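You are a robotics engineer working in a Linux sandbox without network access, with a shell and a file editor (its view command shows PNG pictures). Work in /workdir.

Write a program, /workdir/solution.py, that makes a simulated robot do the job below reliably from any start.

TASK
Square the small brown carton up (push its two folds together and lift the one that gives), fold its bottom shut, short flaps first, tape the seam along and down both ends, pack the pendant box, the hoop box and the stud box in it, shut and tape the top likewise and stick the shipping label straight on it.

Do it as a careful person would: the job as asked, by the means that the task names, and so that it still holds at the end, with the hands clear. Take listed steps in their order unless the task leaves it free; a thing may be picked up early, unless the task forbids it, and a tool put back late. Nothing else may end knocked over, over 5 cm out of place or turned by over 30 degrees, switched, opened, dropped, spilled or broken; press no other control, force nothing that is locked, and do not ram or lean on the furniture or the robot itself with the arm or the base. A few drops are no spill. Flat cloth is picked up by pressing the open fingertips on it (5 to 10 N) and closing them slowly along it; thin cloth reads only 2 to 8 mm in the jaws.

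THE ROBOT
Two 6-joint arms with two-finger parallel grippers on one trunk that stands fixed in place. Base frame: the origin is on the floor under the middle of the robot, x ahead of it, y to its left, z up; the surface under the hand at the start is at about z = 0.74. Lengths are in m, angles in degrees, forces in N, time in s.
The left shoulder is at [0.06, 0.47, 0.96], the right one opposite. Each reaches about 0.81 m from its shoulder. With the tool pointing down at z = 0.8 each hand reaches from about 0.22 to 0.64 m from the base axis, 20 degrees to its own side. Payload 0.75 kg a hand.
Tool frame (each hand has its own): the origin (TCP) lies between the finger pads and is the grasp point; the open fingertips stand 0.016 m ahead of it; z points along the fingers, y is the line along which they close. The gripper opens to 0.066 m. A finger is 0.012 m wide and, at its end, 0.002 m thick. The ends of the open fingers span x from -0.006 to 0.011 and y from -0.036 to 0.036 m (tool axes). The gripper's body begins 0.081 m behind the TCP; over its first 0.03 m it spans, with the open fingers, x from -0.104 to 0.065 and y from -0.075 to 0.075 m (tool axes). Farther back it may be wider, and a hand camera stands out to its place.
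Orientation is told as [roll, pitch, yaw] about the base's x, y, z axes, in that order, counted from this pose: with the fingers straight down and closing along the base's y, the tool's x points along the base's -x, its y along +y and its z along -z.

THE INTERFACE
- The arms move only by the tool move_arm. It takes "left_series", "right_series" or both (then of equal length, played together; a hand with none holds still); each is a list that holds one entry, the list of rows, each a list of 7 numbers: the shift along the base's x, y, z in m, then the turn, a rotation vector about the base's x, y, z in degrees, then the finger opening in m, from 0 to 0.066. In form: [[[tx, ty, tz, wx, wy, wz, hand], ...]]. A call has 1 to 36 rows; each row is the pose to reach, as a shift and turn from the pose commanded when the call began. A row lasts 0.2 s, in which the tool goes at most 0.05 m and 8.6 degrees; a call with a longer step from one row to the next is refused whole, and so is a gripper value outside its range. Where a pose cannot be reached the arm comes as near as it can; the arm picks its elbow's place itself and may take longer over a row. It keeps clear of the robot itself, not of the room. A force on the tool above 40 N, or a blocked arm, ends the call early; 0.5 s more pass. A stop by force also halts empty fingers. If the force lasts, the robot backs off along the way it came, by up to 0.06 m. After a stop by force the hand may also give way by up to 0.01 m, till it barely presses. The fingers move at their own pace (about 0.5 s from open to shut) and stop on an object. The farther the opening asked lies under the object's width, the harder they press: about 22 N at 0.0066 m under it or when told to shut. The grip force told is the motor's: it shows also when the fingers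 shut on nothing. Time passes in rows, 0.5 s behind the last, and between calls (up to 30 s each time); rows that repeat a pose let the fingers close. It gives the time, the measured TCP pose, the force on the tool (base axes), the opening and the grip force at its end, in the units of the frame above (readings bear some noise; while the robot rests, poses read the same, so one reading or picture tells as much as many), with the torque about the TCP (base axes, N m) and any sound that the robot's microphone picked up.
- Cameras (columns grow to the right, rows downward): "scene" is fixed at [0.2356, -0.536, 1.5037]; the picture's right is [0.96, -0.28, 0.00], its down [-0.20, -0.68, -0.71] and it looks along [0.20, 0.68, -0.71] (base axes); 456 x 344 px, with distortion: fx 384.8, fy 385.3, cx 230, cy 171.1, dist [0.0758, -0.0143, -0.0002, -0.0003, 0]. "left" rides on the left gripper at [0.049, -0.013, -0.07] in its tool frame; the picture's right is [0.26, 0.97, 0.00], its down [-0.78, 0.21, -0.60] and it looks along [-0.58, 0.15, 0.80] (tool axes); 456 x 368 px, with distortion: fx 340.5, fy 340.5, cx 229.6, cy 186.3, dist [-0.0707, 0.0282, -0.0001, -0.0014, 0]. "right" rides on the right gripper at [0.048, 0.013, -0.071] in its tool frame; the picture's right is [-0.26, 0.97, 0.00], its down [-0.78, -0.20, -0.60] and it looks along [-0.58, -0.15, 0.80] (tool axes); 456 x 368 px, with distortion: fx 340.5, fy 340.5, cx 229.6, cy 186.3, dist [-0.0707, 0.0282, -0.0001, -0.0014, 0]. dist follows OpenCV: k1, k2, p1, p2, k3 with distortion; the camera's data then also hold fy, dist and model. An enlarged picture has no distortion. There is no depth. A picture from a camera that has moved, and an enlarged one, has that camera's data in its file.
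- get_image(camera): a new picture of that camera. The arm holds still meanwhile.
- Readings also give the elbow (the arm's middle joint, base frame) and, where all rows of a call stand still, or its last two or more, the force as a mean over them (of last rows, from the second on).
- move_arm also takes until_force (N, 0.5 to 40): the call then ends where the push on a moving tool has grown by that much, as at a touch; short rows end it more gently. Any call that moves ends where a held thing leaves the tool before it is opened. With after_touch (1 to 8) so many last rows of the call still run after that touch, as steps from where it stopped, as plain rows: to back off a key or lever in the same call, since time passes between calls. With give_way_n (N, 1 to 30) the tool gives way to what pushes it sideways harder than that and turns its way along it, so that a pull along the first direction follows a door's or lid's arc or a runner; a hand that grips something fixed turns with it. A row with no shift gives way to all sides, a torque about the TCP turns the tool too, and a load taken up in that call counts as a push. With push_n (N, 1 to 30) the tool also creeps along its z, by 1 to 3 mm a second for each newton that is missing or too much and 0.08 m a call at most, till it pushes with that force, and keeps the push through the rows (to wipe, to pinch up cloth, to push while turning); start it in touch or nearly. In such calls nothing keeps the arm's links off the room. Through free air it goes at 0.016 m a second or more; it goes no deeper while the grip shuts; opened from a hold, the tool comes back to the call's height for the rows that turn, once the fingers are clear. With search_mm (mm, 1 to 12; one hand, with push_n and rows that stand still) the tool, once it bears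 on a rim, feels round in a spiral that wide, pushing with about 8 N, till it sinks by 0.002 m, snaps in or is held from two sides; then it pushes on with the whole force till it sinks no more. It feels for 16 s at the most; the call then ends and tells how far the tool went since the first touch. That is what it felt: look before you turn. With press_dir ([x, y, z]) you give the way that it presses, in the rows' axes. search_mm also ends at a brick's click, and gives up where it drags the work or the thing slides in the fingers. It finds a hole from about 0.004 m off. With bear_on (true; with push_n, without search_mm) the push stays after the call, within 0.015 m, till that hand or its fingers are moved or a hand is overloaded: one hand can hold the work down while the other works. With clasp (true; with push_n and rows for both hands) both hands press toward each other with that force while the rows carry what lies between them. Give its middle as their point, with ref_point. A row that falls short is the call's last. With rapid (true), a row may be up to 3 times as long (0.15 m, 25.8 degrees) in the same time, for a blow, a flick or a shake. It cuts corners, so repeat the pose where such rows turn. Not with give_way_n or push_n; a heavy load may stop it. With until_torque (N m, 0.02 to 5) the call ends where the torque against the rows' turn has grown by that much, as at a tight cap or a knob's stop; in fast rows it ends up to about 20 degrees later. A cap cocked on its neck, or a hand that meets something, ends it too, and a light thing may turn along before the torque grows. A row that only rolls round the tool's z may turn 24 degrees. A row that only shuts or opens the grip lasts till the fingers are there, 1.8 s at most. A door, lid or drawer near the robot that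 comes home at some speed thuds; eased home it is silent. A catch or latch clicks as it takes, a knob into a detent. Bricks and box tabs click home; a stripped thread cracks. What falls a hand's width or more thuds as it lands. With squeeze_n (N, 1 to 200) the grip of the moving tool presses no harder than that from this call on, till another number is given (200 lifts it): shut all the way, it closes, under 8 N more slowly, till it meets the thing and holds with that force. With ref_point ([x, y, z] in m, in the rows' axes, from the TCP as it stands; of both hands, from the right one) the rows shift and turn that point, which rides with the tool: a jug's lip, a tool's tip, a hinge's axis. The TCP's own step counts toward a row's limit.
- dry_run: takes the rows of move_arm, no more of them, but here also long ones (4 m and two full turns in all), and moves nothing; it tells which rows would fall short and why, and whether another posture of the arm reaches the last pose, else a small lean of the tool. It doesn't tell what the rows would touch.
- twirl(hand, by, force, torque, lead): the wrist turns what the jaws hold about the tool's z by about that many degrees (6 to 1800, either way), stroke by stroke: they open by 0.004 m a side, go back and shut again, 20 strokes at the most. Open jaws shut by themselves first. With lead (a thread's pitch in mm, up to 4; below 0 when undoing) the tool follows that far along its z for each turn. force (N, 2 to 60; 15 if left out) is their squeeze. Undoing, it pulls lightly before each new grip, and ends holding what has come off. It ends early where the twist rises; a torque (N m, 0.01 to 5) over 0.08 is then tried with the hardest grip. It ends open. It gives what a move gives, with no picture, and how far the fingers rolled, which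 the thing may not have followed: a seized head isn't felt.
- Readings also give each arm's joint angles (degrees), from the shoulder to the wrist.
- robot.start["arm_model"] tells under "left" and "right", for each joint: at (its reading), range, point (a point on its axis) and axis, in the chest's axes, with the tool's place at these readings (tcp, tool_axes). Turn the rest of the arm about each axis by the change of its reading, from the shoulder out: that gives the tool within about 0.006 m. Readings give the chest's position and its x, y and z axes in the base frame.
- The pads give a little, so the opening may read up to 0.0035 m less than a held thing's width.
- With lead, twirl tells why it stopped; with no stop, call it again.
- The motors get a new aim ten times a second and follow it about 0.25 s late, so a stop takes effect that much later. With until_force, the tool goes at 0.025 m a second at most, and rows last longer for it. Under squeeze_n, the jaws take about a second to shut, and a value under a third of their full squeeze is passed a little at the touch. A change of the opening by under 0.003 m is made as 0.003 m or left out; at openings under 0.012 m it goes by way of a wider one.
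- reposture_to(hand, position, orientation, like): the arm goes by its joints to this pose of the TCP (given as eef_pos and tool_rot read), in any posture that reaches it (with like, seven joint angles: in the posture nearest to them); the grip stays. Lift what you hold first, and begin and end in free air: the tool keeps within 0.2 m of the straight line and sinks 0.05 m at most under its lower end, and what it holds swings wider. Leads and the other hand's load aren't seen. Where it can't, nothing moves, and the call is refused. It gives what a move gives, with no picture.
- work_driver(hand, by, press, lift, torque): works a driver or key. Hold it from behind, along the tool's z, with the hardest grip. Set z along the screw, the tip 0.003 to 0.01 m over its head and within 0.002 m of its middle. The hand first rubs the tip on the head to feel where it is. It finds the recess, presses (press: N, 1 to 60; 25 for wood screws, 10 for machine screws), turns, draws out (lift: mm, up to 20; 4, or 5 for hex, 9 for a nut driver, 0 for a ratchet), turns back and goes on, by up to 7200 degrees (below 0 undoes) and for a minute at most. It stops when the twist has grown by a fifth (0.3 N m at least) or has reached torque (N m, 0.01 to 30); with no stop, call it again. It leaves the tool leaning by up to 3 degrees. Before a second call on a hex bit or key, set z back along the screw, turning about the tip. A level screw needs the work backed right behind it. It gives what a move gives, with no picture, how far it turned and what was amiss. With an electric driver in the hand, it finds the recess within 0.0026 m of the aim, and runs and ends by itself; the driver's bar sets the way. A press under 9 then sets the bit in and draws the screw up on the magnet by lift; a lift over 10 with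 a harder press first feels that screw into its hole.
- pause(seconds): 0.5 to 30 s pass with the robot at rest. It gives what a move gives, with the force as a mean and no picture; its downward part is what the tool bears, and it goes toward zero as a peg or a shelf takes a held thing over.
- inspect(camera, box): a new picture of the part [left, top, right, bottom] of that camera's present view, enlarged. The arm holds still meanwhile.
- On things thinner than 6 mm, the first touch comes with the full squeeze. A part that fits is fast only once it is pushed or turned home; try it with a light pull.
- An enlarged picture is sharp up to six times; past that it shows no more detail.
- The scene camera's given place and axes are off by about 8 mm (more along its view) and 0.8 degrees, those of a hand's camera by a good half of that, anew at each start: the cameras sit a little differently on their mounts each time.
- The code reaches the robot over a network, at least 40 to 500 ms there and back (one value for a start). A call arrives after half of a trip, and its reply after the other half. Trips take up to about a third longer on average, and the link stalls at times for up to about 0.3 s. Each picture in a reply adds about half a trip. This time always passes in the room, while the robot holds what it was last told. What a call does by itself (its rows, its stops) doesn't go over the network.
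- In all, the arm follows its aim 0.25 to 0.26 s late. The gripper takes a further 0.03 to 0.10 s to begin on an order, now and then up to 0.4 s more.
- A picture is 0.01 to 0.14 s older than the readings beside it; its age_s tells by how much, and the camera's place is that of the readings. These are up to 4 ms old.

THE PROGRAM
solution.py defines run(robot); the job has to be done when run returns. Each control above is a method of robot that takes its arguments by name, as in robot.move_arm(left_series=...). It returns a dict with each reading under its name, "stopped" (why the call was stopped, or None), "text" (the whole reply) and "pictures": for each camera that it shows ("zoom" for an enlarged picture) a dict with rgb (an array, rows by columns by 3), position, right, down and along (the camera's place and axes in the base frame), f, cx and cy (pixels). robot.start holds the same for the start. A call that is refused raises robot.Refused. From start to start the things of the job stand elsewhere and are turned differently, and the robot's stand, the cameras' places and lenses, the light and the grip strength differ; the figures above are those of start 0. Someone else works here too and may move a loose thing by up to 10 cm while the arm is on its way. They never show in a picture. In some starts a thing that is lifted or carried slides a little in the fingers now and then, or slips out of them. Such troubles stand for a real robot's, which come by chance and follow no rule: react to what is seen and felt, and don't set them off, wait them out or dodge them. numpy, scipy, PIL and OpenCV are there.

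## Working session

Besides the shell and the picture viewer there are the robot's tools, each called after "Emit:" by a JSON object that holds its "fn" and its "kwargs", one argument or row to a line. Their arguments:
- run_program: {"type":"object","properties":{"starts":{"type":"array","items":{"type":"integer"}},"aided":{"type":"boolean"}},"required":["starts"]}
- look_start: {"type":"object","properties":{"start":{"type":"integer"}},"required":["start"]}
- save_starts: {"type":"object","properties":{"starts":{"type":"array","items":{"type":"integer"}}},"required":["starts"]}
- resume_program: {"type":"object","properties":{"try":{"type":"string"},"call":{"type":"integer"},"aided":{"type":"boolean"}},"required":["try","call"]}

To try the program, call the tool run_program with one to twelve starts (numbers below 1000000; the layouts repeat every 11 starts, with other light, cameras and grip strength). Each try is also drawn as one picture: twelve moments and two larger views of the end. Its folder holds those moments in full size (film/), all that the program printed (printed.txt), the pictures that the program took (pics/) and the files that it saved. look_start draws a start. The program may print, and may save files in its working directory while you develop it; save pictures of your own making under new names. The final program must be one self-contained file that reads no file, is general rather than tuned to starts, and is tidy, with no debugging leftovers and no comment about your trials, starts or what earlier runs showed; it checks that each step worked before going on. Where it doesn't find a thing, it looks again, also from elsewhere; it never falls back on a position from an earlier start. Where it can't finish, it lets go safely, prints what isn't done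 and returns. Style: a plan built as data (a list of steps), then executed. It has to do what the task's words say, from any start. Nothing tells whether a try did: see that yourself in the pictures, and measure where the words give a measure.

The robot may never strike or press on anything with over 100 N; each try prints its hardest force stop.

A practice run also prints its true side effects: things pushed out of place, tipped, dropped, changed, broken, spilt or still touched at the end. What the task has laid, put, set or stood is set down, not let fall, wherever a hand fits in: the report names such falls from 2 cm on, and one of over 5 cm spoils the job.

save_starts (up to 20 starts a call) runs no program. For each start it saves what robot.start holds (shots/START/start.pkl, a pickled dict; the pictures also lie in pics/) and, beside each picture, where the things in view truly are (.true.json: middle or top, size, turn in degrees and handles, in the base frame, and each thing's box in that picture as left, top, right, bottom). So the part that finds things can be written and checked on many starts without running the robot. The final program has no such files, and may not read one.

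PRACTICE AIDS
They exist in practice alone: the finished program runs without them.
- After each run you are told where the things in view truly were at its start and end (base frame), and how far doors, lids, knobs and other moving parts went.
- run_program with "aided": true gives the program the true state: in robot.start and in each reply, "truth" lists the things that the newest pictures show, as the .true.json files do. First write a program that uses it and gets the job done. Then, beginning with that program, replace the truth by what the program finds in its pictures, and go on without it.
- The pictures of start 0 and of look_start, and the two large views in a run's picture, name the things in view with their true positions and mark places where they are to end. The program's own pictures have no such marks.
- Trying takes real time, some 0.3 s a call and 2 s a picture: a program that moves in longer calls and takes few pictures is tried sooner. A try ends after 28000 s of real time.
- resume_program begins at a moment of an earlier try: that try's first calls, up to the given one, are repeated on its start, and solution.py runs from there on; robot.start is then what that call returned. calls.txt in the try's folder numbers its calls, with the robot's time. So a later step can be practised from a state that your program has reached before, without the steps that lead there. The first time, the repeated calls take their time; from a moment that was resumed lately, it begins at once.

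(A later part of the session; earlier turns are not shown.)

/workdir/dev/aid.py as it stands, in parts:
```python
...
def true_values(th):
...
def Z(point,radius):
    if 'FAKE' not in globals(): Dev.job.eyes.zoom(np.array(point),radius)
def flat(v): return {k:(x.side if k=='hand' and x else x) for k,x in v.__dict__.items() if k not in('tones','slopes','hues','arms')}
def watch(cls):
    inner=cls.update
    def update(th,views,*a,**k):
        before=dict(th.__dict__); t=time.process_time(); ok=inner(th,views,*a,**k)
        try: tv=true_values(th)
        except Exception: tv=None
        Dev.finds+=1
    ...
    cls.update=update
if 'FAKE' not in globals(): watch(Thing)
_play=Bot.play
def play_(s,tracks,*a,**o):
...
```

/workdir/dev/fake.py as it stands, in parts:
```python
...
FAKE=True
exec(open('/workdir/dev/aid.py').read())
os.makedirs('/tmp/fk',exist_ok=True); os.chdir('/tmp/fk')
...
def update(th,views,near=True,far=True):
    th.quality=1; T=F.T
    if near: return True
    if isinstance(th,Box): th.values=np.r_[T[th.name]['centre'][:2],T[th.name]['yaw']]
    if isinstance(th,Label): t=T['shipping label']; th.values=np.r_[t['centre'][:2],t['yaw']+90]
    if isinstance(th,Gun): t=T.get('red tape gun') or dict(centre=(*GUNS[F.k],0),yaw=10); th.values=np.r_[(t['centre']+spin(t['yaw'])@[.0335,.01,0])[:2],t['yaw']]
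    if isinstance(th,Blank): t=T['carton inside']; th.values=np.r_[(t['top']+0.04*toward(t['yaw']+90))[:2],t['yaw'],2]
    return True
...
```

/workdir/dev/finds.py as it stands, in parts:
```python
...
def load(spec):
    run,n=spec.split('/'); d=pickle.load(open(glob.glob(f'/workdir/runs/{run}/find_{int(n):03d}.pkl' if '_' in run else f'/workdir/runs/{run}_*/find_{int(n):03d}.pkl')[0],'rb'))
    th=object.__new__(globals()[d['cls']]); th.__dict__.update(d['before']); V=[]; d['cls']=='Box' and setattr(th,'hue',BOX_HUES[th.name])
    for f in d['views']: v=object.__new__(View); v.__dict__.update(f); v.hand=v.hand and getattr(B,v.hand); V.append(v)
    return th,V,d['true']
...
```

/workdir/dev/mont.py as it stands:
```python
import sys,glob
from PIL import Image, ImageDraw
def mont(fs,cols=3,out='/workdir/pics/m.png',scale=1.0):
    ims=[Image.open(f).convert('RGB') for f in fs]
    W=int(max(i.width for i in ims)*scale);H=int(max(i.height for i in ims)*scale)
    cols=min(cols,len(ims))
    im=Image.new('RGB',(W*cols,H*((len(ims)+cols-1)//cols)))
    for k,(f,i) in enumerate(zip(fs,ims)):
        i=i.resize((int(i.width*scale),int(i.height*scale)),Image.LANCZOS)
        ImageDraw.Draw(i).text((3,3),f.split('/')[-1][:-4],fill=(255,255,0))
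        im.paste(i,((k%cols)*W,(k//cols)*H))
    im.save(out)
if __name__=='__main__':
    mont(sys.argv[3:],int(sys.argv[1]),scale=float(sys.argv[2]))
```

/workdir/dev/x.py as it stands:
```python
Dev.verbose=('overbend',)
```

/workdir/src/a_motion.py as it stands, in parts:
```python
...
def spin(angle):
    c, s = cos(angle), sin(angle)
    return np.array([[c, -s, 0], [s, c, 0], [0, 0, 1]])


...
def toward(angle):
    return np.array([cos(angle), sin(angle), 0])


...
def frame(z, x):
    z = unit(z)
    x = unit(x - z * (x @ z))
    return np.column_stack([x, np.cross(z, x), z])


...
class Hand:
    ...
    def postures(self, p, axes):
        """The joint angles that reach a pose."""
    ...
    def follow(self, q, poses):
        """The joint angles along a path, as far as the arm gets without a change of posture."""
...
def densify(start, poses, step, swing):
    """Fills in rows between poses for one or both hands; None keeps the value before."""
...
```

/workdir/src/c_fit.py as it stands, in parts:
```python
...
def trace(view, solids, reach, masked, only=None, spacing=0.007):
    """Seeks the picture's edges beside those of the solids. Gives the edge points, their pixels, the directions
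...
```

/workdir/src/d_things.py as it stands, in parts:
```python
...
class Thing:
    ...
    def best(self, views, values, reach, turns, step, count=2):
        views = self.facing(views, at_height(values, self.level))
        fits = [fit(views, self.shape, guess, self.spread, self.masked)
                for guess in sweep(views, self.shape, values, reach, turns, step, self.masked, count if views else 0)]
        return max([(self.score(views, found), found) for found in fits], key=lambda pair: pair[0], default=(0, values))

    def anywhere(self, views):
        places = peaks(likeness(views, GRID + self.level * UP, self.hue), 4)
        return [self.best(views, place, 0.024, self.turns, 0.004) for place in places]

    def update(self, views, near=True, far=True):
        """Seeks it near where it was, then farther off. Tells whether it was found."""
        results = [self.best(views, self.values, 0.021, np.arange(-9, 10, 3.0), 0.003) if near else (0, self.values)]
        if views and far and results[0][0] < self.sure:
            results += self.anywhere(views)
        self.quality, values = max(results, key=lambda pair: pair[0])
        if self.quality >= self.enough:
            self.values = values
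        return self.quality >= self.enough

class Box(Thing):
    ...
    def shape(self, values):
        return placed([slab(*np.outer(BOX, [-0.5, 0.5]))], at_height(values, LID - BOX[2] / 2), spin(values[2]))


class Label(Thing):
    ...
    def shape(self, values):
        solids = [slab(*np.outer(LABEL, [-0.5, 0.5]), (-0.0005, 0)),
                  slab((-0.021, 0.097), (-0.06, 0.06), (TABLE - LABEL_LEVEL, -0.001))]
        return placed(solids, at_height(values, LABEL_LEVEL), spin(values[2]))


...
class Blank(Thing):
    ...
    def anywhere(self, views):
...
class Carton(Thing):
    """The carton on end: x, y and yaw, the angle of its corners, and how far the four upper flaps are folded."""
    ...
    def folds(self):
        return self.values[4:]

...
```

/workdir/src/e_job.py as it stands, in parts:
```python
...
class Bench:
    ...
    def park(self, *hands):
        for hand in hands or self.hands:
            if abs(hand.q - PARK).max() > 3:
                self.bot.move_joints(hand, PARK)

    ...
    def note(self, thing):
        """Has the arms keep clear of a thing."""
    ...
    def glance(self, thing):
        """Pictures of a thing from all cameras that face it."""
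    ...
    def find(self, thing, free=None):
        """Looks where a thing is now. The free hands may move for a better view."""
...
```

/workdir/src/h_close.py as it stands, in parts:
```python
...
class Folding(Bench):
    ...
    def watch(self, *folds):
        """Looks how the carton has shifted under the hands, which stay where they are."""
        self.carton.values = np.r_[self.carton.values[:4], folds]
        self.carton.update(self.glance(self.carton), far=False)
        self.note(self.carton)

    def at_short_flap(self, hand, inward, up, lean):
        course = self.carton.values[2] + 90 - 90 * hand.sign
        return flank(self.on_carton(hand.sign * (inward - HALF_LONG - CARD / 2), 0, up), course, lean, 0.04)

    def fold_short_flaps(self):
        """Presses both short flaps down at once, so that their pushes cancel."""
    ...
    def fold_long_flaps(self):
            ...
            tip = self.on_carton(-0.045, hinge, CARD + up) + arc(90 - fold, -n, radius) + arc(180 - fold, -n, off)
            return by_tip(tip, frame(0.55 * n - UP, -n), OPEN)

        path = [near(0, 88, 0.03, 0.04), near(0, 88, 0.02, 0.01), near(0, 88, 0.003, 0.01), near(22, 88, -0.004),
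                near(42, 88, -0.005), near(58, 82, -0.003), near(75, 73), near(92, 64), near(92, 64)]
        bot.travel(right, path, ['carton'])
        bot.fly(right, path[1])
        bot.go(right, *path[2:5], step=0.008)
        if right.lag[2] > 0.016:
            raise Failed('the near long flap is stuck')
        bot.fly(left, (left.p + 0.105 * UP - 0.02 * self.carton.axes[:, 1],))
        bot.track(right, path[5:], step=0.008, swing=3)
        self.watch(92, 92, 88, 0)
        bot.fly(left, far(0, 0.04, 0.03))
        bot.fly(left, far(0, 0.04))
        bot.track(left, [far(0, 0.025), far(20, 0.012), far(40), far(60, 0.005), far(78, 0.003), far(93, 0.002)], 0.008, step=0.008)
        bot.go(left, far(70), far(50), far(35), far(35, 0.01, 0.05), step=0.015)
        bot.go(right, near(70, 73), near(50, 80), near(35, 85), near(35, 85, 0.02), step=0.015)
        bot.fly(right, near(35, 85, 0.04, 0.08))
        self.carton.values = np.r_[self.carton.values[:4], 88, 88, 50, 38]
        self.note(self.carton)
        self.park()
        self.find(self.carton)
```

```bash
cd /workdir; python3 - <<'E'
import re
p='src/d_things.py'; s=open(p).read()
s=s.replace('''    def anywhere(self, views):
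        return [self.best(views, self.values, 0.12, np.arange(-36, 37, 4.0), 0.006, 3)]
''','''    def anywhere(self, views):
        return [self.best(views, self.values, 0.12, np.arange(-36, 37, 4.0), 0.006, 3)]

    def read_fold(self, views, k, low, high):
        """Finds how far a flap is folded, between two bounds."""
        def shown(angle):
            self.values[4 + k] = angle
            solids = self.shape(self.values)
            return sum(trace(view, solids, 0.0025, True, [4 + k])[4].__sub__(0.3).sum() for view in views)

        self.values = self.values.copy()
        self.values[4 + k] = max(np.arange(low, high + 1, 2.5), key=shown)
'''.replace("trace(view, solids, 0.0025, True, [4 + k])[4].__sub__(0.3).sum()","(trace(view, solids, 0.0025, True, [4 + k])[4] - 0.3).sum()"))
open(p,'w').write(s)
p='src/h_close.py'; s=open(p).read()
s=s.replace('''        """Looks how the carton has shifted under the hands, which stay where they are."""
        self.carton.values = np.r_[self.carton.values[:4], folds]
        self.carton.update(self.glance(self.carton), far=False)
        self.note(self.carton)
''','''        """Looks how the carton has shifted under the hands, which stay where they are.
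        The folds are told as they should be, or by two bounds where they are to be read."""
        carton, views = self.carton, self.glance(self.carton)
        carton.values = np.r_[carton.values[:4], [np.mean(fold) for fold in folds]]
        carton.update(views, far=False)
        for k, fold in enumerate(folds):
            if np.ndim(fold):
                carton.read_fold(views, k, *fold)
        self.note(carton)
''')
s=s.replace('''        if right.lag[2] > 0.016:
''','''        self.watch(92, 92, (0, 50), 0)
        if self.carton.folds[2] < 15:
''')
s=s.replace('''        self.carton.values = np.r_[self.carton.values[:4], 88, 88, 50, 38]
        self.note(self.carton)
        self.park()
        self.find(self.carton)
''','''        self.park()
        self.watch(88, 88, (20, 70), (10, 70))
''')
open(p,'w').write(s)
p='dev/aid.py'; s=open(p).read()
s=s.replace('''if 'FAKE' not in globals(): watch(Thing)
''','''if 'FAKE' not in globals():
    watch(Thing); _rf=Carton.read_fold
    def rf(th,v,k,*a):
        _rf(th,v,k,*a)
        try: print(f'  fold {k}: {th.folds[k]:.0f} true {true_values(th)[4+k]:.0f}')
        except Exception: print(f'  fold {k}: {th.folds[k]:.0f}')
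    Carton.read_fold=rf
''')
open(p,'w').write(s)
E
echo "Carton.read_fold=lambda *a:None" > dev/fakes.py
echo "Dev.verbose=('fold_long_flaps',)" > dev/x.py; python3 dev/fake.py 5
```

```text
-- 5 edge 0.180 tip [ 0.468 -0.05 ] leaflet 0.62 display 0.44
   hold_short_flaps {'hold_short_flaps:61 arms': 21, 'hold_short_flaps:62 arms': 21}
   fold_long_flaps {'fold_long_flaps:83 arms': 11}
   calls 202 rows 558 pics 60 1s
```

Emit:
{"fn": "resume_program", "kwargs": {
  "try": "075_start16",
  "call": 298,
  "aided": true
}}

```text
start 16: the program ran to its end; ended at 466 s after 52 calls; force stops 0; side effects: none; picture: runs/076_start16/film.png
truly, at the start (base frame, m): pendant box middle [0.284, -0.09, 0.757], turned -120.0 degrees; small brown carton inside top [0.28, 0.275, 0.818], turned -90.0 degrees; hoop box middle [0.411, -0.108, 0.757], turned -144.0 degrees; stud box middle [0.503, 0.13, 0.757], turned 129.0 degrees; shipping label middle [0.513, -0.05, 0.815], turned -90.0 degrees; small brown carton left top flap middle [0.4, 0.3, 0.748], turned to 0.0 degrees (shut 90.0, open 0.0); small brown carton front top flap middle [0.404, 0.275, 0.742], turned to 0.0 degrees (shut 90.0, open 0.0); small brown carton left wall middle [0.32, 0.3, 0.748], turned to 2.0 degrees (shut 90.0, open 0.0); small brown carton left bottom flap middle [0.24, 0.3, 0.748], turned to 0.0 degrees (shut 90.0, open 0.0); small brown carton back top flap middle [0.404, 0.125, 0.751], turned to 0.0 degrees (shut 90.0, open 0.0); red tape gun middle [0.354, 0.504, 0.769], turned 10.0 degrees; small brown carton back wall middle [0.32, 0.125, 0.751], turned to 178.0 degrees (shut 90.0, open 0.0); small brown carton right top flap middle [0.4, 0.1, 0.744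], turned to -0.0 degrees (shut 90.0, open 0.0); small brown carton right wall middle [0.32, 0.1, 0.744], turned to 2.0 degrees (shut 90.0, open 0.0); small brown carton back bottom flap middle [0.236, 0.125, 0.751], turned to 0.0 degrees (shut 90.0, open 0.0); leaflet middle [0.689, 0.28, 0.873], turned -90.0 degrees
truly, at the end (base frame, m): small brown carton middle [0.316, 0.117, 0.861], turned -101.0 degrees; pendant box middle [0.296, -0.595, 0.757], turned -89.0 degrees; hoop box middle [0.297, -0.488, 0.757], turned -89.0 degrees; stud box middle [0.297, -0.378, 0.757], turned 92.0 degrees; shipping label middle [0.513, -0.05, 0.815], turned -90.0 degrees; red tape gun middle [0.354, 0.504, 0.769], turned 10.0 degrees; hook bar middle [0.447, -0.52, 0.748], turned -90.0 degrees; small brown carton left wall middle [0.41, 0.202, 0.861], turned to 88.9 degrees (shut 90.0, open 0.0); black fan pendant middle [0.455, -0.315, 0.77], turned -90.0 degrees; small brown carton left bottom flap middle [0.402, 0.164, 0.905], turned to 87.9 degrees (shut 90.0, open 0.0); gold fan pendant middle [0.491, -0.315, 0.77], turned -90.0 degrees; small brown carton front bottom flap middle [0.345, 0.111, 0.931], turned to 52.0 degrees (shut 90.0, open 0.0); small brown carton left top flap middle [0.41, 0.202, 0.782], turned to 0.0 degrees (shut 90.0, open 0.0); copper fan pendant middle [0.527, -0.315, 0.77], turned -90.0 degrees; rack foot middle [0.555, -0.52, 0.859], turned -90.0 degrees; black fan pendant middle [0.563, -0.315, 0.77], turned -90.0 degrees
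truly, parts that move: small brown carton left top flap turns from 90 (shut) to 0 (open) degrees: 0 at the start, 0 to 0 on the way, 0 at the end; small brown carton front top flap turns from 90 (shut) to 0 (open) degrees: 0 at the start, -1.5 to 2.2 on the way, 0.2 at the end; small brown carton left wall turns from 90 (shut) to 0 (open) degrees: 2 at the start, 2 to 135 on the way, 88.9 at the end; small brown carton left bottom flap turns from 90 (shut) to 0 (open) degrees: 0 at the start, 0 to 94.2 on the way, 87.9 at the end; small brown carton back top flap turns from 90 (shut) to 0 (open) degrees: 0 at the start, -0.2 to 3.9 on the way, 1.4 at the end; small brown carton back wall turns from 90 (shut) to 0 (open) degrees: 178 at the start, 45 to 178 on the way, 91.1 at the end; small brown carton right top flap turns from 90 (shut) to 0 (open) degrees: -0 at the start, -0 to -0 on the way, -0 at the end; small brown carton right wall turns from 90 (shut) to 0 (open) degrees: 2 at the start, 2 to 135 on the way, 88.9 at the end
02 ] lag [-1 -3 -1] F [ 0  0 -4] w 0.0660 | c [0.388 0.104 0.861] yaw -104 phi 89 fB:34 lB:87 rB:84
 312 fold_l:88 r [0.357 0.065 0.971] lag [-9  9 18] F [-1  0  3] w 0.0000 | c [0.392 0.103 0.861] yaw -103 phi 88 bt:4 fB:44 lB:88 rB:85
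 314 fold_l:88 r [0.376 0.052 0.93 ] lag [-6  6 10] F [0 2 5] w 0.0000 | c [0.389 0.097 0.866] yaw -104 tip 3 phi 88 bt:3 fB:82 lB:89 rB:89
 316 fold_l:88 r [0.379 0.058 0.916] lag [-6 11 15] F [-2 -4  7] w 0.0000 | c [0.39  0.101 0.862] yaw -104 phi 89 fB:90 lB:90 rB:90
 318 fold_l:88 r [0.379 0.054 0.917] lag [-7 11 20] F [ 2 10  4] w 0.0000 | c [0.389 0.099 0.864] yaw -103 phi 89 fB:90 lB:90 rB:90
  f25 carton sr q0.64 [0.389 0.1  ] [-104, 89, 90, 91, 88, -2] err [1, 2, -1, 1, 0, 1, -2, -1] 1s
 322 fold_l:90 l [0.505 0.121 1.012] lag [-1  3  0] F [ 1 -1  3] w 0.0660 | c [0.389 0.099 0.864] yaw -103 phi 89 fB:90 lB:90 rB:90
 324 fold_l:91 l [0.507 0.117 0.982] lag [1 0 0] F [ 1 -1  4] w 0.0660 | c [0.389 0.098 0.864] yaw -103 phi 89 fB:90 lB:90 rB:90
 326 fold_l:92 l [0.493 0.122 0.98 ] lag [ 2  1 -1] F [10 -8  1] w 0.0660 | c [0.389 0.098 0.864] yaw -103 phi 89 fB:90 lB:90 rB:90
 328 fold_l:92 l [0.466 0.134 0.984] lag [8 5 3] F [13 -8  0] w 0.0660 | c [0.383 0.099 0.861] yaw -101 phi 89 bB:14 fB:90 lB:90 rB:90
 330 fold_l:92 l [0.443 0.139 0.975] lag [12  9  9] F [11 -5  3] w 0.0654 | c [0.382 0.099 0.861] yaw -101 phi 89 bB:32 fB:90 lB:90 rB:90
 332 fold_l:92 l [0.424 0.132 0.959] lag [ 8  2 13] F [ 9 -6  5] w 0.0660 | c [0.383 0.099 0.861] yaw -101 phi 89 bB:55 fB:90 lB:90 rB:90
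 334 fold_l:92 l [0.416 0.135 0.945] lag [ 8 -2 17] F [ 7 -5  7] w 0.0660 | c [0.383 0.099 0.861] yaw -101 phi 89 bB:71 fB:90 lB:90 rB:90
 336 fold_l:92 l [0.423 0.138 0.941] lag [17 -4 29] F [ 8 -4 19] w 0.0660 | c [0.382 0.099 0.861] yaw -101 phi 89 bB:71 fB:90 lB:90 rB:90
 338 fold_l:93 l [0.446 0.134 1.025] lag [1 1 3] F [ 0 -1 -4] w 0.0660 | c [0.385 0.098 0.861] yaw -101 phi 89 bB:38 fB:90 lB:90 rB:90
 340 fold_l:94 r [0.345 0.063 0.996] lag [-2  3 -2] F [ 0  1 -5] w 0.0000 | c [0.389 0.099 0.861] yaw -101 phi 89 bB:37 fB:52 lB:88 rB:87
 342 fold_l:95 r [0.267 0.082 1.018] lag [-3  2  0] F [  1 -11   1] w 0.0000 | c [0.389 0.099 0.861] yaw -101 phi 89 bB:37 fB:52 lB:88 rB:87
<string>:67: RuntimeWarning: invalid value encountered in cast
  f26 carton s q0.69 [0.39  0.098] [-101, 90, 89, 88, 50, 38] err [1, 0, 0, 1, 1, 1, -2, -9223372036854775808] 0s
  fold 2: 52 true 52
  fold 3: 38 true nan
== 8 ('fold_long_flaps',) done: call 350 t 466
```

```bash
cd /workdir; ls runs/057_start7/pics | grep zoom; ls runs/055_start7/pics | grep zoom; cat runs/055_start7/printed.txt | cut -c1-170; cat runs/057_start7/printed.txt | cut -c1-170; python3 dev/mont.py 3 1.0 $(ls runs/055_start7/pics/*zoom.png | head -3) $(ls runs/057_start7/pics/*zoom.png | tail -6); python3 -c "
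import pickle;s=pickle.load(open('shots/0/start.pkl','rb'));print(s['arm_model']['left']['range'])"
```

```text
304_zoom.json
304_zoom.png
322_zoom.json
322_zoom.png
327_zoom.json
327_zoom.png
334_zoom.json
334_zoom.png
337_zoom.json
337_zoom.png
344_zoom.json
344_zoom.png
349_zoom.json
349_zoom.png
274_zoom.json
274_zoom.png
289_zoom.json
289_zoom.png
294_zoom.json
294_zoom.png
299_zoom.json
299_zoom.png
302_zoom.json
302_zoom.png
  t284 c [0.376 0.106 0.861] yaw -103 uz -0.00 vz -1.00 nz -0.00 phi 87 bB:90 fB:88 lB:90 rB:90
l [ 0.346 -0.028  1.082] lag [1 0 1] F [  3 -14  -2] w 0.0217
r [0.374 0.094 0.917] lag [ 0  4 24] F [ -4 -11  15] w 0.0000
   # heard: rip
(0.085, -0.018, 8, 0.022) roller u 0.1156 n -0.0002 z -0.0178 G [-4.  3. -1.] l [ 0.359 -0.003  1.081] lag [-17 -13   1] F [  1 -17  -3] w 0.0220
  t292 c [0.379 0.107 0.861] yaw -103 uz 0.00 vz -1.00 nz -0.00 phi 87 bB:90 fB:90 lB:90 rB:90
   # heard: rip
(0.085, -0.004, 9, 0.022) roller u 0.1108 n 0.0052 z 0.0038 G [-4.  3. -0.] l [0.365 0.003 1.101] lag [-12 -10   7] F [-1 -5 -7] w 0.0220
  t293 c [0.379 0.107 0.861] yaw -103 uz -0.00 vz -1.00 nz -0.00 phi 87 bB:90 fB:90 lB:90 rB:90
(0.092, 0.008, 10, 0.018) roller u 0.0978 n 0.0081 z 0.0118 G [-0.  1.  1.] l [0.367 0.009 1.111] lag [-5 -1  5] F [ 0 -2 -8] w 0.0220
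  t295 c [0.379 0.107 0.861] yaw -103 uz -0.00 vz -1.00 nz -0.00 phi 87 bB:90 fB:90 lB:90 rB:90
(0.094, 0.014, 12, 0.01) roller u 0.0972 n -0.0011 z 0.0132 G [0. 2. 1.] l [0.362 0.015 1.112] lag [-3 -1  0] F [  4 -13  -1] w 0.0217
  t296 c [0.379 0.107 0.861] yaw -103 uz -0.00 vz -1.00 nz -0.00 phi 87 bB:90 fB:90 lB:90 rB:90
(0.088, -0.012, 14, 0.005) roller u 0.0964 n 0.0035 z 0.0112 G [-2. -0. -1.] l [0.361 0.029 1.11 ] lag [-2 -1 24] F [ 2 -7  6] w 0.0217
  t299 c [0.379 0.107 0.861] yaw -103 uz -0.00 vz -1.00 nz -0.00 phi 87 bB:90 bt:5 fB:90 lB:90 rB:90
   # heard: rip
(0.05, -0.014, 22, 0.005) roller u 0.0639 n 0.0009 z 0.0117 G [-3.  1. -1.] l [0.375 0.09  1.105] lag [-3 -2 24] F [ 2 -6  6] w 0.0217
  t303 c [0.378 0.107 0.861] yaw -103 uz -0.00 vz -1.00 nz -0.00 phi 87 bB:90 bt:4 fB:90 lB:90 rB:90
== mark ontop call 250 t 302.6
   # heard: rip, rip
(0.0, -0.014, 22) roller u 0.0135 n -0.0032 z 0.0116 G [-3.  1.  0.] l [0.382 0.141 1.106] lag [-3 -1 25] F [ 2 -7  6] w 0.0217
  t311 c [0.377 0.107 0.861] yaw -103 uz -0.00 vz -1.00 nz -0.00 phi 87 bB:90 bt:4 fB:90 lB:90 rB:90
   # heard: rip, rip, rip
(-0.07, -0.014, 22) roller u -0.0552 n -0.0024 z 0.0116 G [-3.  1.  0.] l [0.397 0.207 1.106] lag [-4 -3 25] F [ 0 -6  6] w 0.0217
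  t315 c [0.377 0.107 0.861] yaw -103 uz -0.00 vz -1.00 nz -0.00 phi 87 bB:90 bt:4 fB:90 lB:90 rB:90
== mark mid call 258 t 314.8
  t315 c [0.376 0.107 0.861] yaw -103 uz 0.00 vz -1.00 nz -0.00 phi 87 bB:90 fB:90 lB:90 rB:90
r [ 0.351 -0.011  0.863] lag [2 1 1] F [-7 -8  4] w 0.0660
   # heard: rip
(-0.065, -0.014, 55) roller u -0.0497 n 0.0003 z 0.0122 G [-6.  4.  0.] l [0.427 0.299 1.042] lag [ 5  0 11] F [1 1 6] w 0.0222
  t337 c [0.377 0.11  0.861] yaw -103 uz 0.00 vz -1.00 nz -0.00 phi 87 bB:90 fB:90 lB:90 rB:90
   # heard: rip
(-0.1, -0.014, 60) roller u -0.0835 n 0.0012 z 0.0113 G [-6.  4. -1.] l [0.437 0.341 1.027] lag [ 4 -3  8] F [-5 -2  3] w 0.0227
  t340 c [0.377 0.11  0.861] yaw -103 uz 0.00 vz -1.00 nz -0.00 phi 87 bB:90 fB:90 lB:90 rB:90
== mark edge call 279 t 339.6
   # heard: rip
(-0.122, -0.008, 63) roller u -0.1200 n 0.0012 z -0.0056 G [-0.  2. -1.] l [0.444 0.371 1.019] lag [5 0 1] F [-4 -3 -2] w 0.0217
  t342 c [0.377 0.11  0.861] yaw -102 uz 0.00 vz -1.00 nz -0.00 phi 87 bB:90 fB:90 lB:90 rB:90
(-0.122, -0.014, 65) roller u -0.1203 n -0.0005 z -0.0131 G [-0.  2. -1.] l [0.443 0.375 1.006] lag [ 4  0 -1] F [ 0 -2  1] w 0.0217
  t344 c [0.377 0.11  0.861] yaw -102 uz 0.00 vz -1.00 nz -0.00 phi 87 bB:90 fB:90 lB:90 rB:90
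   # heard: rip
(-0.105, -0.03, 65) roller u -0.1165 n 0.0012 z -0.0344 G [ 2.  2. -0.] l [0.442 0.368 0.989] lag [ 6 10 -1] F [1 6 1] w 0.0220
  t345 c [0.374 0.11  0.861] yaw -101 uz -0.00 vz -1.00 nz -0.00 phi 87 bB:90 fB:90 lB:90 rB:90
   # heard: rip
(-0.095, -0.055, 65) roller u -0.1180 n 0.0014 z -0.0693 G [ 5.  1. -1.] l [0.442 0.362 0.963] lag [ 8 13 -2] F [2 7 0] w 0.0225
  t348 c [0.374 0.11  0.861] yaw -101 uz -0.00 vz -1.00 nz -0.00 phi 87 bB:90 fB:90 lB:90 rB:90
== mark wall call 289 t 347.7
(-0.095, -0.055, 55) roller u -0.1178 n -0.0015 z -0.0660 G [ 6.  1. -2.] l [0.437 0.337 0.991] lag [8 9 1] F [  1   6 -10] w 0.0227
  t350 c [0.374 0.11  0.861] yaw -101 uz -0.00 vz -1.00 nz -0.00 phi 87 bB:90 fB:90 lB:90 rB:90
(-0.095, -0.055, 48) roller u -0.1170 n -0.0034 z -0.0640 G [ 6.  1. -1.] l [0.43  0.319 1.006] lag [5 8 1] F [ 2  5 -9] w 0.0227
  t352 c [0.374 0.11  0.861] yaw -101 uz -0.00 vz -1.00 nz -0.00 phi 87 bB:90 fB:90 lB:90 rB:90
   # heard: snap
(-0.1, -0.055, 42) roller u -0.1188 n -0.0021 z -0.0598 G [ 5.  1. -1.] l [0.428 0.306 1.019] lag [6 7 3] F [ 1  4 -6] w 0.0227
  t354 c [0.374 0.11  0.861] yaw -101 uz -0.00 vz -1.00 nz -0.00 phi 87 bB:90 fB:90 lB:90 rB:90
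(-0.14, -0.055, 45) roller u -0.1478 n -0.0005 z -0.0647 G [4. 1. 0.] l [0.436 0.345 1.009] lag [ 2 -1 -1] F [-7 -1 -3] w 0.0225
  t357 c [0.374 0.11  0.861] yaw -101 uz 0.00 vz -1.00 nz -0.00 phi 87 bB:90 fB:90 lB:90 rB:90
(-0.18, -0.0, 45) roller u -0.1851 n 0.0012 z -0.0048 G [ 3.  0. -1.] l [0.444 0.384 1.067] lag [ 1 -2  1] F [ 1 -2 -9] w 0.0225
  t361 c [0.374 0.11  0.861] yaw -101 uz 0.00 vz -1.00 nz -0.00 phi 87 bB:90 fB:90 lB:90 rB:90
[[-175.0, 175.0], [-104.0, 70.0], [0.0, 0.0], [2.0, 178.0], [-175.0, 175.0], [-105.0, 126.0], [-175.0, 175.0]]
```

View /workdir/pics/m.png

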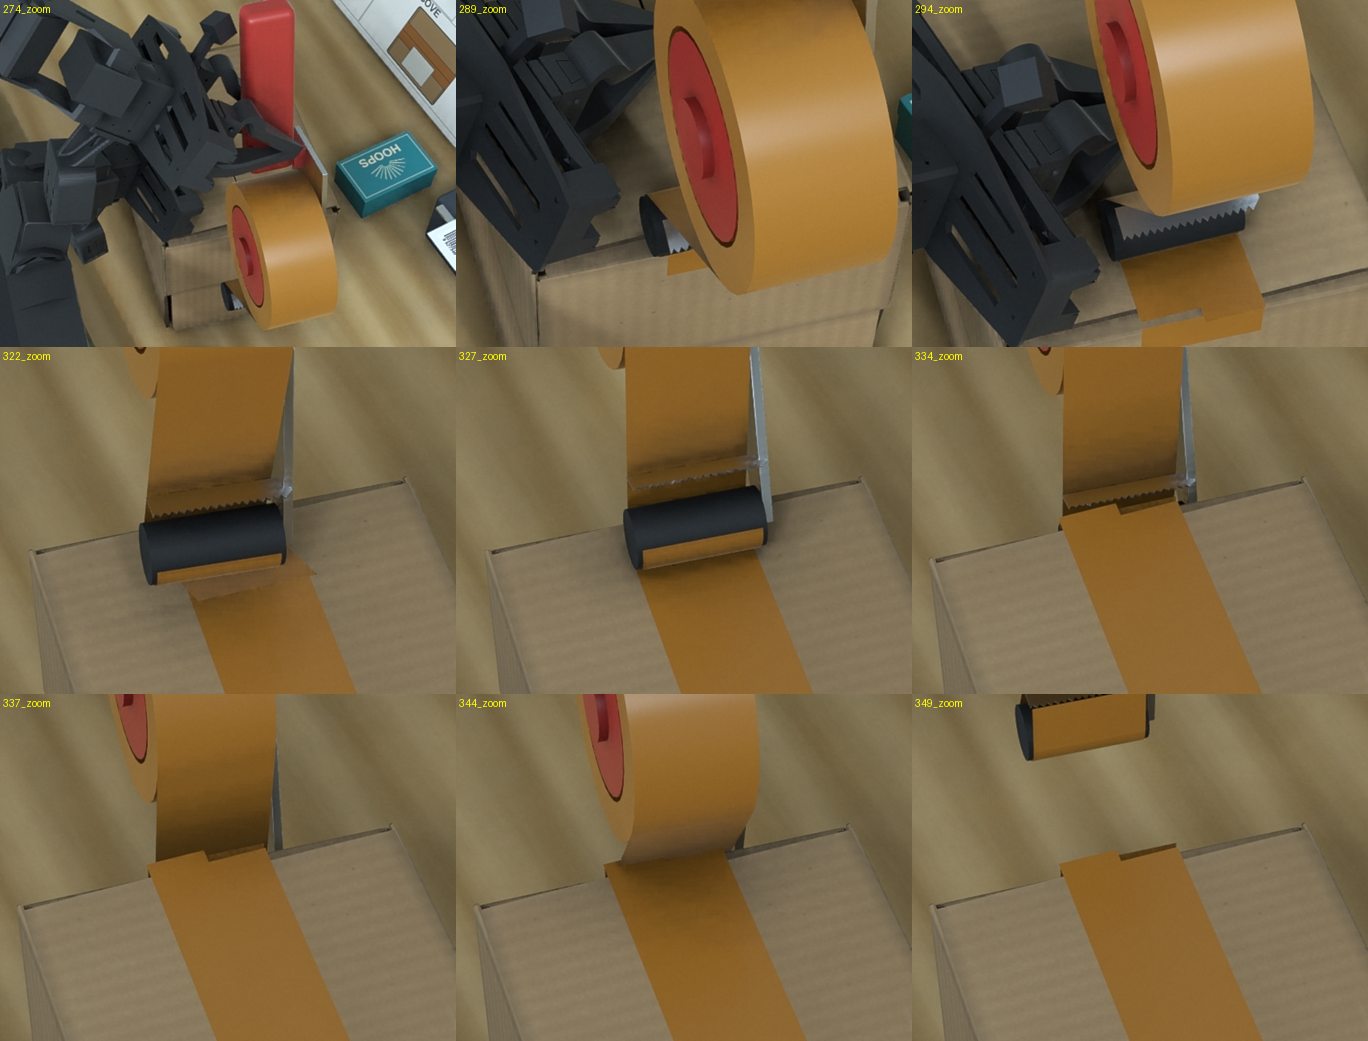

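```bash
cd /workdir; cat > dev/k1.py <<'E'
import sys,pickle,glob
FAKE=True
exec(open('/workdir/dev/aid.py').read())
class R_: start=pickle.load(open('/workdir/shots/5/start.pkl','rb'))
B=Bot(R_); L,R=B.hands
def graspG(tau): z=np.array([sin(tau),0,-cos(tau)]); return frame(z,np.cross(Y,z))
def gun_axes(s,th):
    x=-UP*cos(th)-s*sin(th); y=-s*cos(th)+UP*sin(th); return np.column_stack([x,y,np.cross(x,y)])
E
cat > /tmp/a.py <<'E'
exec(open('/workdir/dev/k1.py').read())
Gt=graspG(50)@spin(180); t=np.array([-.0795,-.025,0])
P=[(.145,-.045,8),(.115,-.045,8),(.115,0,8),(.1,.012,12),(.06,.012,18),(.03,.012,26),(0,.012,34),(-.03,.012,42),(-.06,.012,50),(-.1,.012,58),(-.118,0,62),(-.118,-.05,62),(-.118,-.05,40),(-.16,-.03,45)]
for rim in (.9095,.836):
  for x,y,yaw in [(.39,.1,-101),(.39,.1,-90),(.39,.1,-115),(.39,.18,-101),(.39,.18,-90),(.39,.18,-80),(.39,.02,-101),(.39,.02,-120),(.42,.1,-101),(.36,.1,-101)]:
    c=np.array([x,y,rim]); u=toward(yaw)
    def at(a,z,th): G=gun_axes(-u,th); return c+a*u+z*UP+G@(t-ROLLER),G@Gt
    poses=[at(*p) for p in P]; dense=densify([(*poses[0],0)],[poses],0.003,1)[0]
    for q in L.postures(*poses[0]):
        path=np.array(L.follow(q,dense)); print(rim,x,y,yaw,'%d/%d'%(len(path),len(dense)),'min',path.min(0).round(),'max',path.max(0).round(),'q5abs %.0f'%abs(path[:,4]).min())
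E
python3 /tmp/a.py
```

```text
0.9095 0.39 0.1 -101 227/227 min [-10. -15.  54. -32.  30. -58.] max [ 69.  32. 132.  89.  72.  67.] q5abs 30
0.9095 0.39 0.1 -101 82/227 min [  46.   -6.   54.  148.  -72. -130.] max [  69.   32.  101.  173.  -37. -113.] q5abs 37
0.9095 0.39 0.1 -90 227/227 min [ -9. -26.  33. -35.  21. -62.] max [ 68.  43. 148. 100.  83.  76.] q5abs 21
0.9095 0.39 0.1 -90 105/227 min [  40.  -17.   33.  145.  -83. -120.] max [  68.   43.  117.  173.  -27. -104.] q5abs 27
0.9095 0.39 0.1 -115 227/227 min [ -7.  -5.  69. -27.  39. -51.] max [ 70.  21. 111.  79.  71.  57.] q5abs 39
0.9095 0.39 0.1 -115 58/227 min [  54.    3.   69.  153.  -61. -141.] max [  70.   21.   88.  172.  -47. -123.] q5abs 47
0.9095 0.39 0.18 -101 227/227 min [-25. -19.  79. -33.  36. -58.] max [ 66.  15. 128.  79.  72.  69.] q5abs 36
0.9095 0.39 0.18 -101 70/227 min [  43.  -12.   79.  147.  -62. -136.] max [  66.   15.  105.  173.  -41. -111.] q5abs 41
0.9095 0.39 0.18 -90 227/227 min [-29. -28.  70. -36.  30. -61.] max [ 64.  22. 143.  85.  70.  76.] q5abs 30
0.9095 0.39 0.18 -90 88/227 min [  38.  -19.   70.  144.  -70. -126.] max [  64.   22.  116.  172.  -35. -104.] q5abs 35
0.9095 0.39 0.18 -80 227/227 min [-32. -39.  59. -38.  24. -59.] max [ 63.  29. 156.  89.  78.  83.] q5abs 24
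0.9095 0.39 0.18 -80 109/227 min [  32.  -31.   59.  142.  -78. -119.] max [ 63.  29. 129. 173. -28. -97.] q5abs 28
0.9095 0.39 0.02 -120 227/227 min [  5.   5.  44. -24.  40. -46.] max [ 73.  36. 101.  81.  69.  50.] q5abs 40
0.9095 0.39 0.02 -120 58/227 min [  59.   15.   44.  156.  -69. -142.] max [  73.   36.   71.  173.  -51. -130.] q5abs 51
0.9095 0.42 0.1 -101 227/227 min [ -9. -10.  48. -30.  31. -56.] max [ 66.  35. 126.  89.  72.  63.] q5abs 31
0.9095 0.42 0.1 -101 77/227 min [  45.   -0.   48.  150.  -72. -132.] max [  66.   35.   94.  173.  -40. -117.] q5abs 40
0.9095 0.36 0.1 -101 227/227 min [-11. -21.  58. -34.  29. -60.] max [ 73.  29. 138.  89.  72.  71.] q5abs 29
0.9095 0.36 0.1 -101 86/227 min [  48.  -11.   58.  146.  -72. -127.] max [  73.   29.  108.  172.  -36. -109.] q5abs 36
0.836 0.39 0.1 -101 227/227 min [-10.  -9.  67. -37.  17. -76.] max [ 69.  33. 136.  98.  61.  76.] q5abs 17
0.836 0.39 0.1 -101 84/227 min [  45.   -4.   67.  143.  -59. -129.] max [  69.   33.  114.  172.  -22. -104.] q5abs 22
0.836 0.39 0.1 -90 227/227 min [ -9. -17.  52. -38.   7. -87.] max [ 68.  41. 152. 115.  69.  87.] q5abs 7
0.836 0.39 0.1 -90 107/227 min [  39.  -13.   52.  142.  -69. -117.] max [ 68.  41. 129. 170. -11. -93.] q5abs 11
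0.836 0.39 0.1 -115 227/227 min [ -7.  -2.  82. -33.  27. -64.] max [ 70.  27. 118.  84.  68.  65.] q5abs 27
0.836 0.39 0.1 -115 61/227 min [  52.    3.   82.  147.  -48. -141.] max [  70.   23.  101.  173.  -32. -115.] q5abs 32
0.836 0.39 0.18 -101 227/227 min [-25. -15.  90. -39.  22. -74.] max [ 66.  18. 135.  85.  69.  78.] q5abs 22
0.836 0.39 0.18 -101 72/227 min [  42.  -10.   90.  141.  -51. -135.] max [  66.   18.  118.  172.  -26. -102.] q5abs 26
0.836 0.39 0.18 -90 227/227 min [-29. -22.  80. -41.  16. -82.] max [ 64.  24. 148.  94.  65.  85.] q5abs 16
0.836 0.39 0.18 -90 91/227 min [  36.  -17.   80.  139.  -59. -127.] max [ 64.  24. 129. 173. -19. -95.] q5abs 19
0.836 0.39 0.18 -80 227/227 min [-32. -31.  71. -41.   9. -89.] max [ 63.  30. 161. 105.  67.  96.] q5abs 9
0.836 0.39 0.18 -80 111/227 min [  30.  -27.   71.  139.  -67. -117.] max [ 63.  30. 142. 171. -11. -84.] q5abs 11
0.836 0.39 0.02 -120 227/227 min [  5.   9.  60. -28.  28. -59.] max [ 73.  36. 107.  87.  63.  57.] q5abs 28
0.836 0.39 0.02 -120 60/227 min [  58.   15.   60.  152.  -54. -141.] max [  73.   36.   85.  173.  -36. -123.] q5abs 36
0.836 0.42 0.1 -101 227/227 min [ -9.  -4.  62. -35.  19. -73.] max [ 66.  35. 130.  98.  60.  71.] q5abs 19
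0.836 0.42 0.1 -101 79/227 min [  44.    2.   62.  145.  -59. -131.] max [  66.   35.  106.  172.  -25. -109.] q5abs 25
0.836 0.36 0.1 -101 227/227 min [-11. -14.  70. -38.  15. -80.] max [ 73.  30. 142.  99.  61.  80.] q5abs 15
0.836 0.36 0.1 -101 89/227 min [  46.   -9.   70.  142.  -60. -127.] max [  73.   30.  121.  172.  -20. -100.] q5abs 20
```

```bash
cd /workdir; ls runs/076_start16 | head -30; sed -n 310,314p runs/076_start16/calls.txt | cut -c1-400; ls runs/051_start7 runs/052_start7 | head -20; cut -c1-200 runs/052_start7/printed.txt | head -20
```

```text
calls.txt
film
film.png
find_024.pkl
find_025.pkl
find_026.pkl
mark_08_465.90_0.2434_-0.4673.pkl
pics
printed.txt
solution.py
310 426.4 s move_arm
311 426.6 s get_image
312 428.1 s move_arm
313 428.3 s get_image
314 430.1 s move_arm
runs/051_start7:
calls.txt
film
film.png
pics
printed.txt
solution.py

runs/052_start7:
calls.txt
film
film.png
mark_ontop.pkl
mark_ready.pkl
pics
printed.txt
solution.py
  t257 c [0.369 0.108 0.861] yaw -104 uz -0.00 vz -1.00 nz 0.00 phi 88 bB:38 fB:53 lB:89 rB:88
  t272 c [0.376 0.107 0.861] yaw -103 uz -0.00 vz -1.00 nz 0.00 phi 87 bB:90 bt:3 fB:88 lB:90 rB:90
l [0.363 0.047 1.151] lag [  0  -1 -10] F [-3  8 -8] w 0.0217 [ 62.171  -0.13   89.388 -33.86   39.249 -93.823]
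  gun: tcp [-0.044 -0.014  0.001] tau 39 y [ 0.002  1.    -0.02 ] roller [ 0.341 -0.032  0.981] w 0.0217
   # left hand out of reach, approached as far as the arm can: row 5 (row 5: the arm would meet the other arm; short by 0.012 m and 3.0 degrees)
  gun: tcp [-0.044 -0.014 -0.   ] tau 39 y [ 0.003  1.    -0.025] roller [ 0.339 -0.036  0.888] w 0.0217
== mark ready call 230 t 284.0
   # left hand out of reach, approached as far as the arm can: row 4 (row 4: the arm would meet the other arm; short by 0.006 m and 2.0 degrees)
(0.11, -0.04, 8) roller u 0.1290 n 0.0027 z -0.0197 G [-4. -0. -1.] l [ 0.346 -0.015  1.079] lag [0 0 0] F [-2  7 -5] w 0.0217
  t286 c [0.376 0.107 0.861] yaw -103 uz -0.00 vz -1.00 nz 0.00 phi 87 bB:90 bt:3 fB:88 lB:90 rB:90
(0.11, -0.005, 10) roller u 0.1185 n 0.0086 z 0.0097 G [-1. -2. -2.] l [ 0.351 -0.008  1.108] lag [ 0 -5 14] F [ 0 -2 -8] w 0.0217
  t288 c [0.376 0.106 0.861] yaw -103 uz -0.00 vz -1.00 nz 0.00 phi 87 bB:90 bt:3 fB:88 lB:90 rB:90
(0.06, 0.007, 20) roller u 0.0665 n 0.0069 z 0.0250 G [-2. -2. -1.] l [0.368 0.075 1.121] lag [-1 -2 18] F [  4 -10  -2] w 0.0217
  t291 c [0.376 0.106 0.861] yaw -103 uz -0.00 vz -1.00 nz 0.00 phi 87 bB:90 bt:3 fB:88 lB:90 rB:90
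== mark ontop call 238 t 291.2
```

```bash
cd /workdir; cat runs/052_start7/solution.py | head -30; cat dev/old/x.py | head -5; grep -n "def graspG\|GRASP" -r dev/old | head; ls runs/059_start7; cut -c1-180 runs/059_start7/printed.txt | head -30
```

```text
import sys; sys.path.insert(0,'/workdir/dev')
exec(open('/workdir/dev/aid.py').read())
exec(open('/workdir/dev/x.py').read())
PARK=np.array([-5.,-8,112,0,72,0])
LOOKS=[[82, -10, 138, -85, 57, -25], [28, 17, 82, 7, 76, -80], [25, 4, 96, 9, 57, -117], [6, 17, 97, -108, -88, -146], [6, -2, 140, 101, 69, 16], [87, 28, 80, 110, -64, 41], [86, 43, 61, 108, -93, 87], [85, -9, 139, 89, -64, 149], [51, 46, 37, 8, 86, 122], [59, 36, 58, -3, 81, 78]]
def run(robot):
    B=Bot(robot); L,R=B.hands; D=[]
    B.blocks['things']=Block((0.6,0),(0.9,1.4),0.85); B.blocks['back']=Block((0.85,0),(0.56,1.4),1.1)
dev/old/x0.py:25:def graspG(tau): z=np.array([sin(tau),0,-cos(tau)]); return frame(z,np.cross(Y,z))
dev/old/util.py:43:def graspG(tau): return frame([np.sin(np.radians(tau)),0,-np.cos(np.radians(tau))],y=[0,1,0])
dev/old/lib.py:117:def graspG(tau): return frame([np.sin(np.radians(tau)),0,-np.cos(np.radians(tau))],y=[0,1,0])
calls.txt
film
film.png
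mark_down.pkl
mark_gun.pkl
pics
printed.txt
solution.py
  t362 c [0.374 0.11  0.861] yaw -101 uz 0.00 vz -1.00 nz -0.00 phi 87 bB:90 fB:90 lB:90 rB:90
  gun: tcp [-0.047 -0.014  0.003] tau 37 y [-0.057  0.998 -0.004] roller [0.425 0.285 0.937] w 0.0225
[array([  7.,  -8., 150., -75.,  11.,  90.]), array([  7.,  -8., 150., 105., -11., -90.])] [  -7.52  -21.35  127.49 -106.84  -45.23  -41.85]
  gun: tcp [-0.052 -0.015 -0.002] tau 40 y [-0.041  0.998  0.042] roller [0.572 0.466 0.859] w 0.022
l [0.381 0.463 0.767] lag [ 6 -4  2] F [-3 -1  3] w 0.0220
gun [0.43  0.486 0.769] 7.54 0
== mark down call 319 t 388.1
[array([  7.,  -7., 150., -89.,   9., -79.]), array([  7.,  -7., 150.,  91.,  -9., 101.])] [array([   7.,   19.,  152., -162.,   30.,   -4.])]
l [0.382 0.463 0.805] lag [0 0 1] F [1 0 4] w 0.0500 [   6.558    9.378  152.374 -154.913   20.714  -12.454]
l [0.386 0.463 0.769] lag [4 0 0] F [-3 -1  4] w 0.0500
gun [0.43  0.486 0.769] 7.54 0
l [0.388 0.463 0.769] lag [5 0 0] F [-3 -2  3] w 0.0217
  gun: tcp [-0.045 -0.015  0.   ] tau 39 y [-0.002 -1.     0.01 ] roller [0.577 0.454 0.769] w 0.0217
  gun: tcp [-0.048 -0.015 -0.002] tau 50 y [ 0.006 -1.    -0.015] roller [0.568 0.456 0.83 ] w 0.0217
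[array([ 59.,   3.,  80., -26.,  65.,  54.]), array([  59.,    3.,   80.,  154.,  -65., -126.])]
  gun: tcp [-0.044 -0.015 -0.   ] tau 50 y [-0.004 -1.     0.003] roller [0.357 0.109 0.94 ] w 0.0217
l [0.365 0.095 1.128] lag [-10  -7 -13] F [-4  8 -9] w 0.0217 [ 58.892   3.119  79.961 -25.913  64.823  54.399]
== mark gun call 339 t 407.9
```

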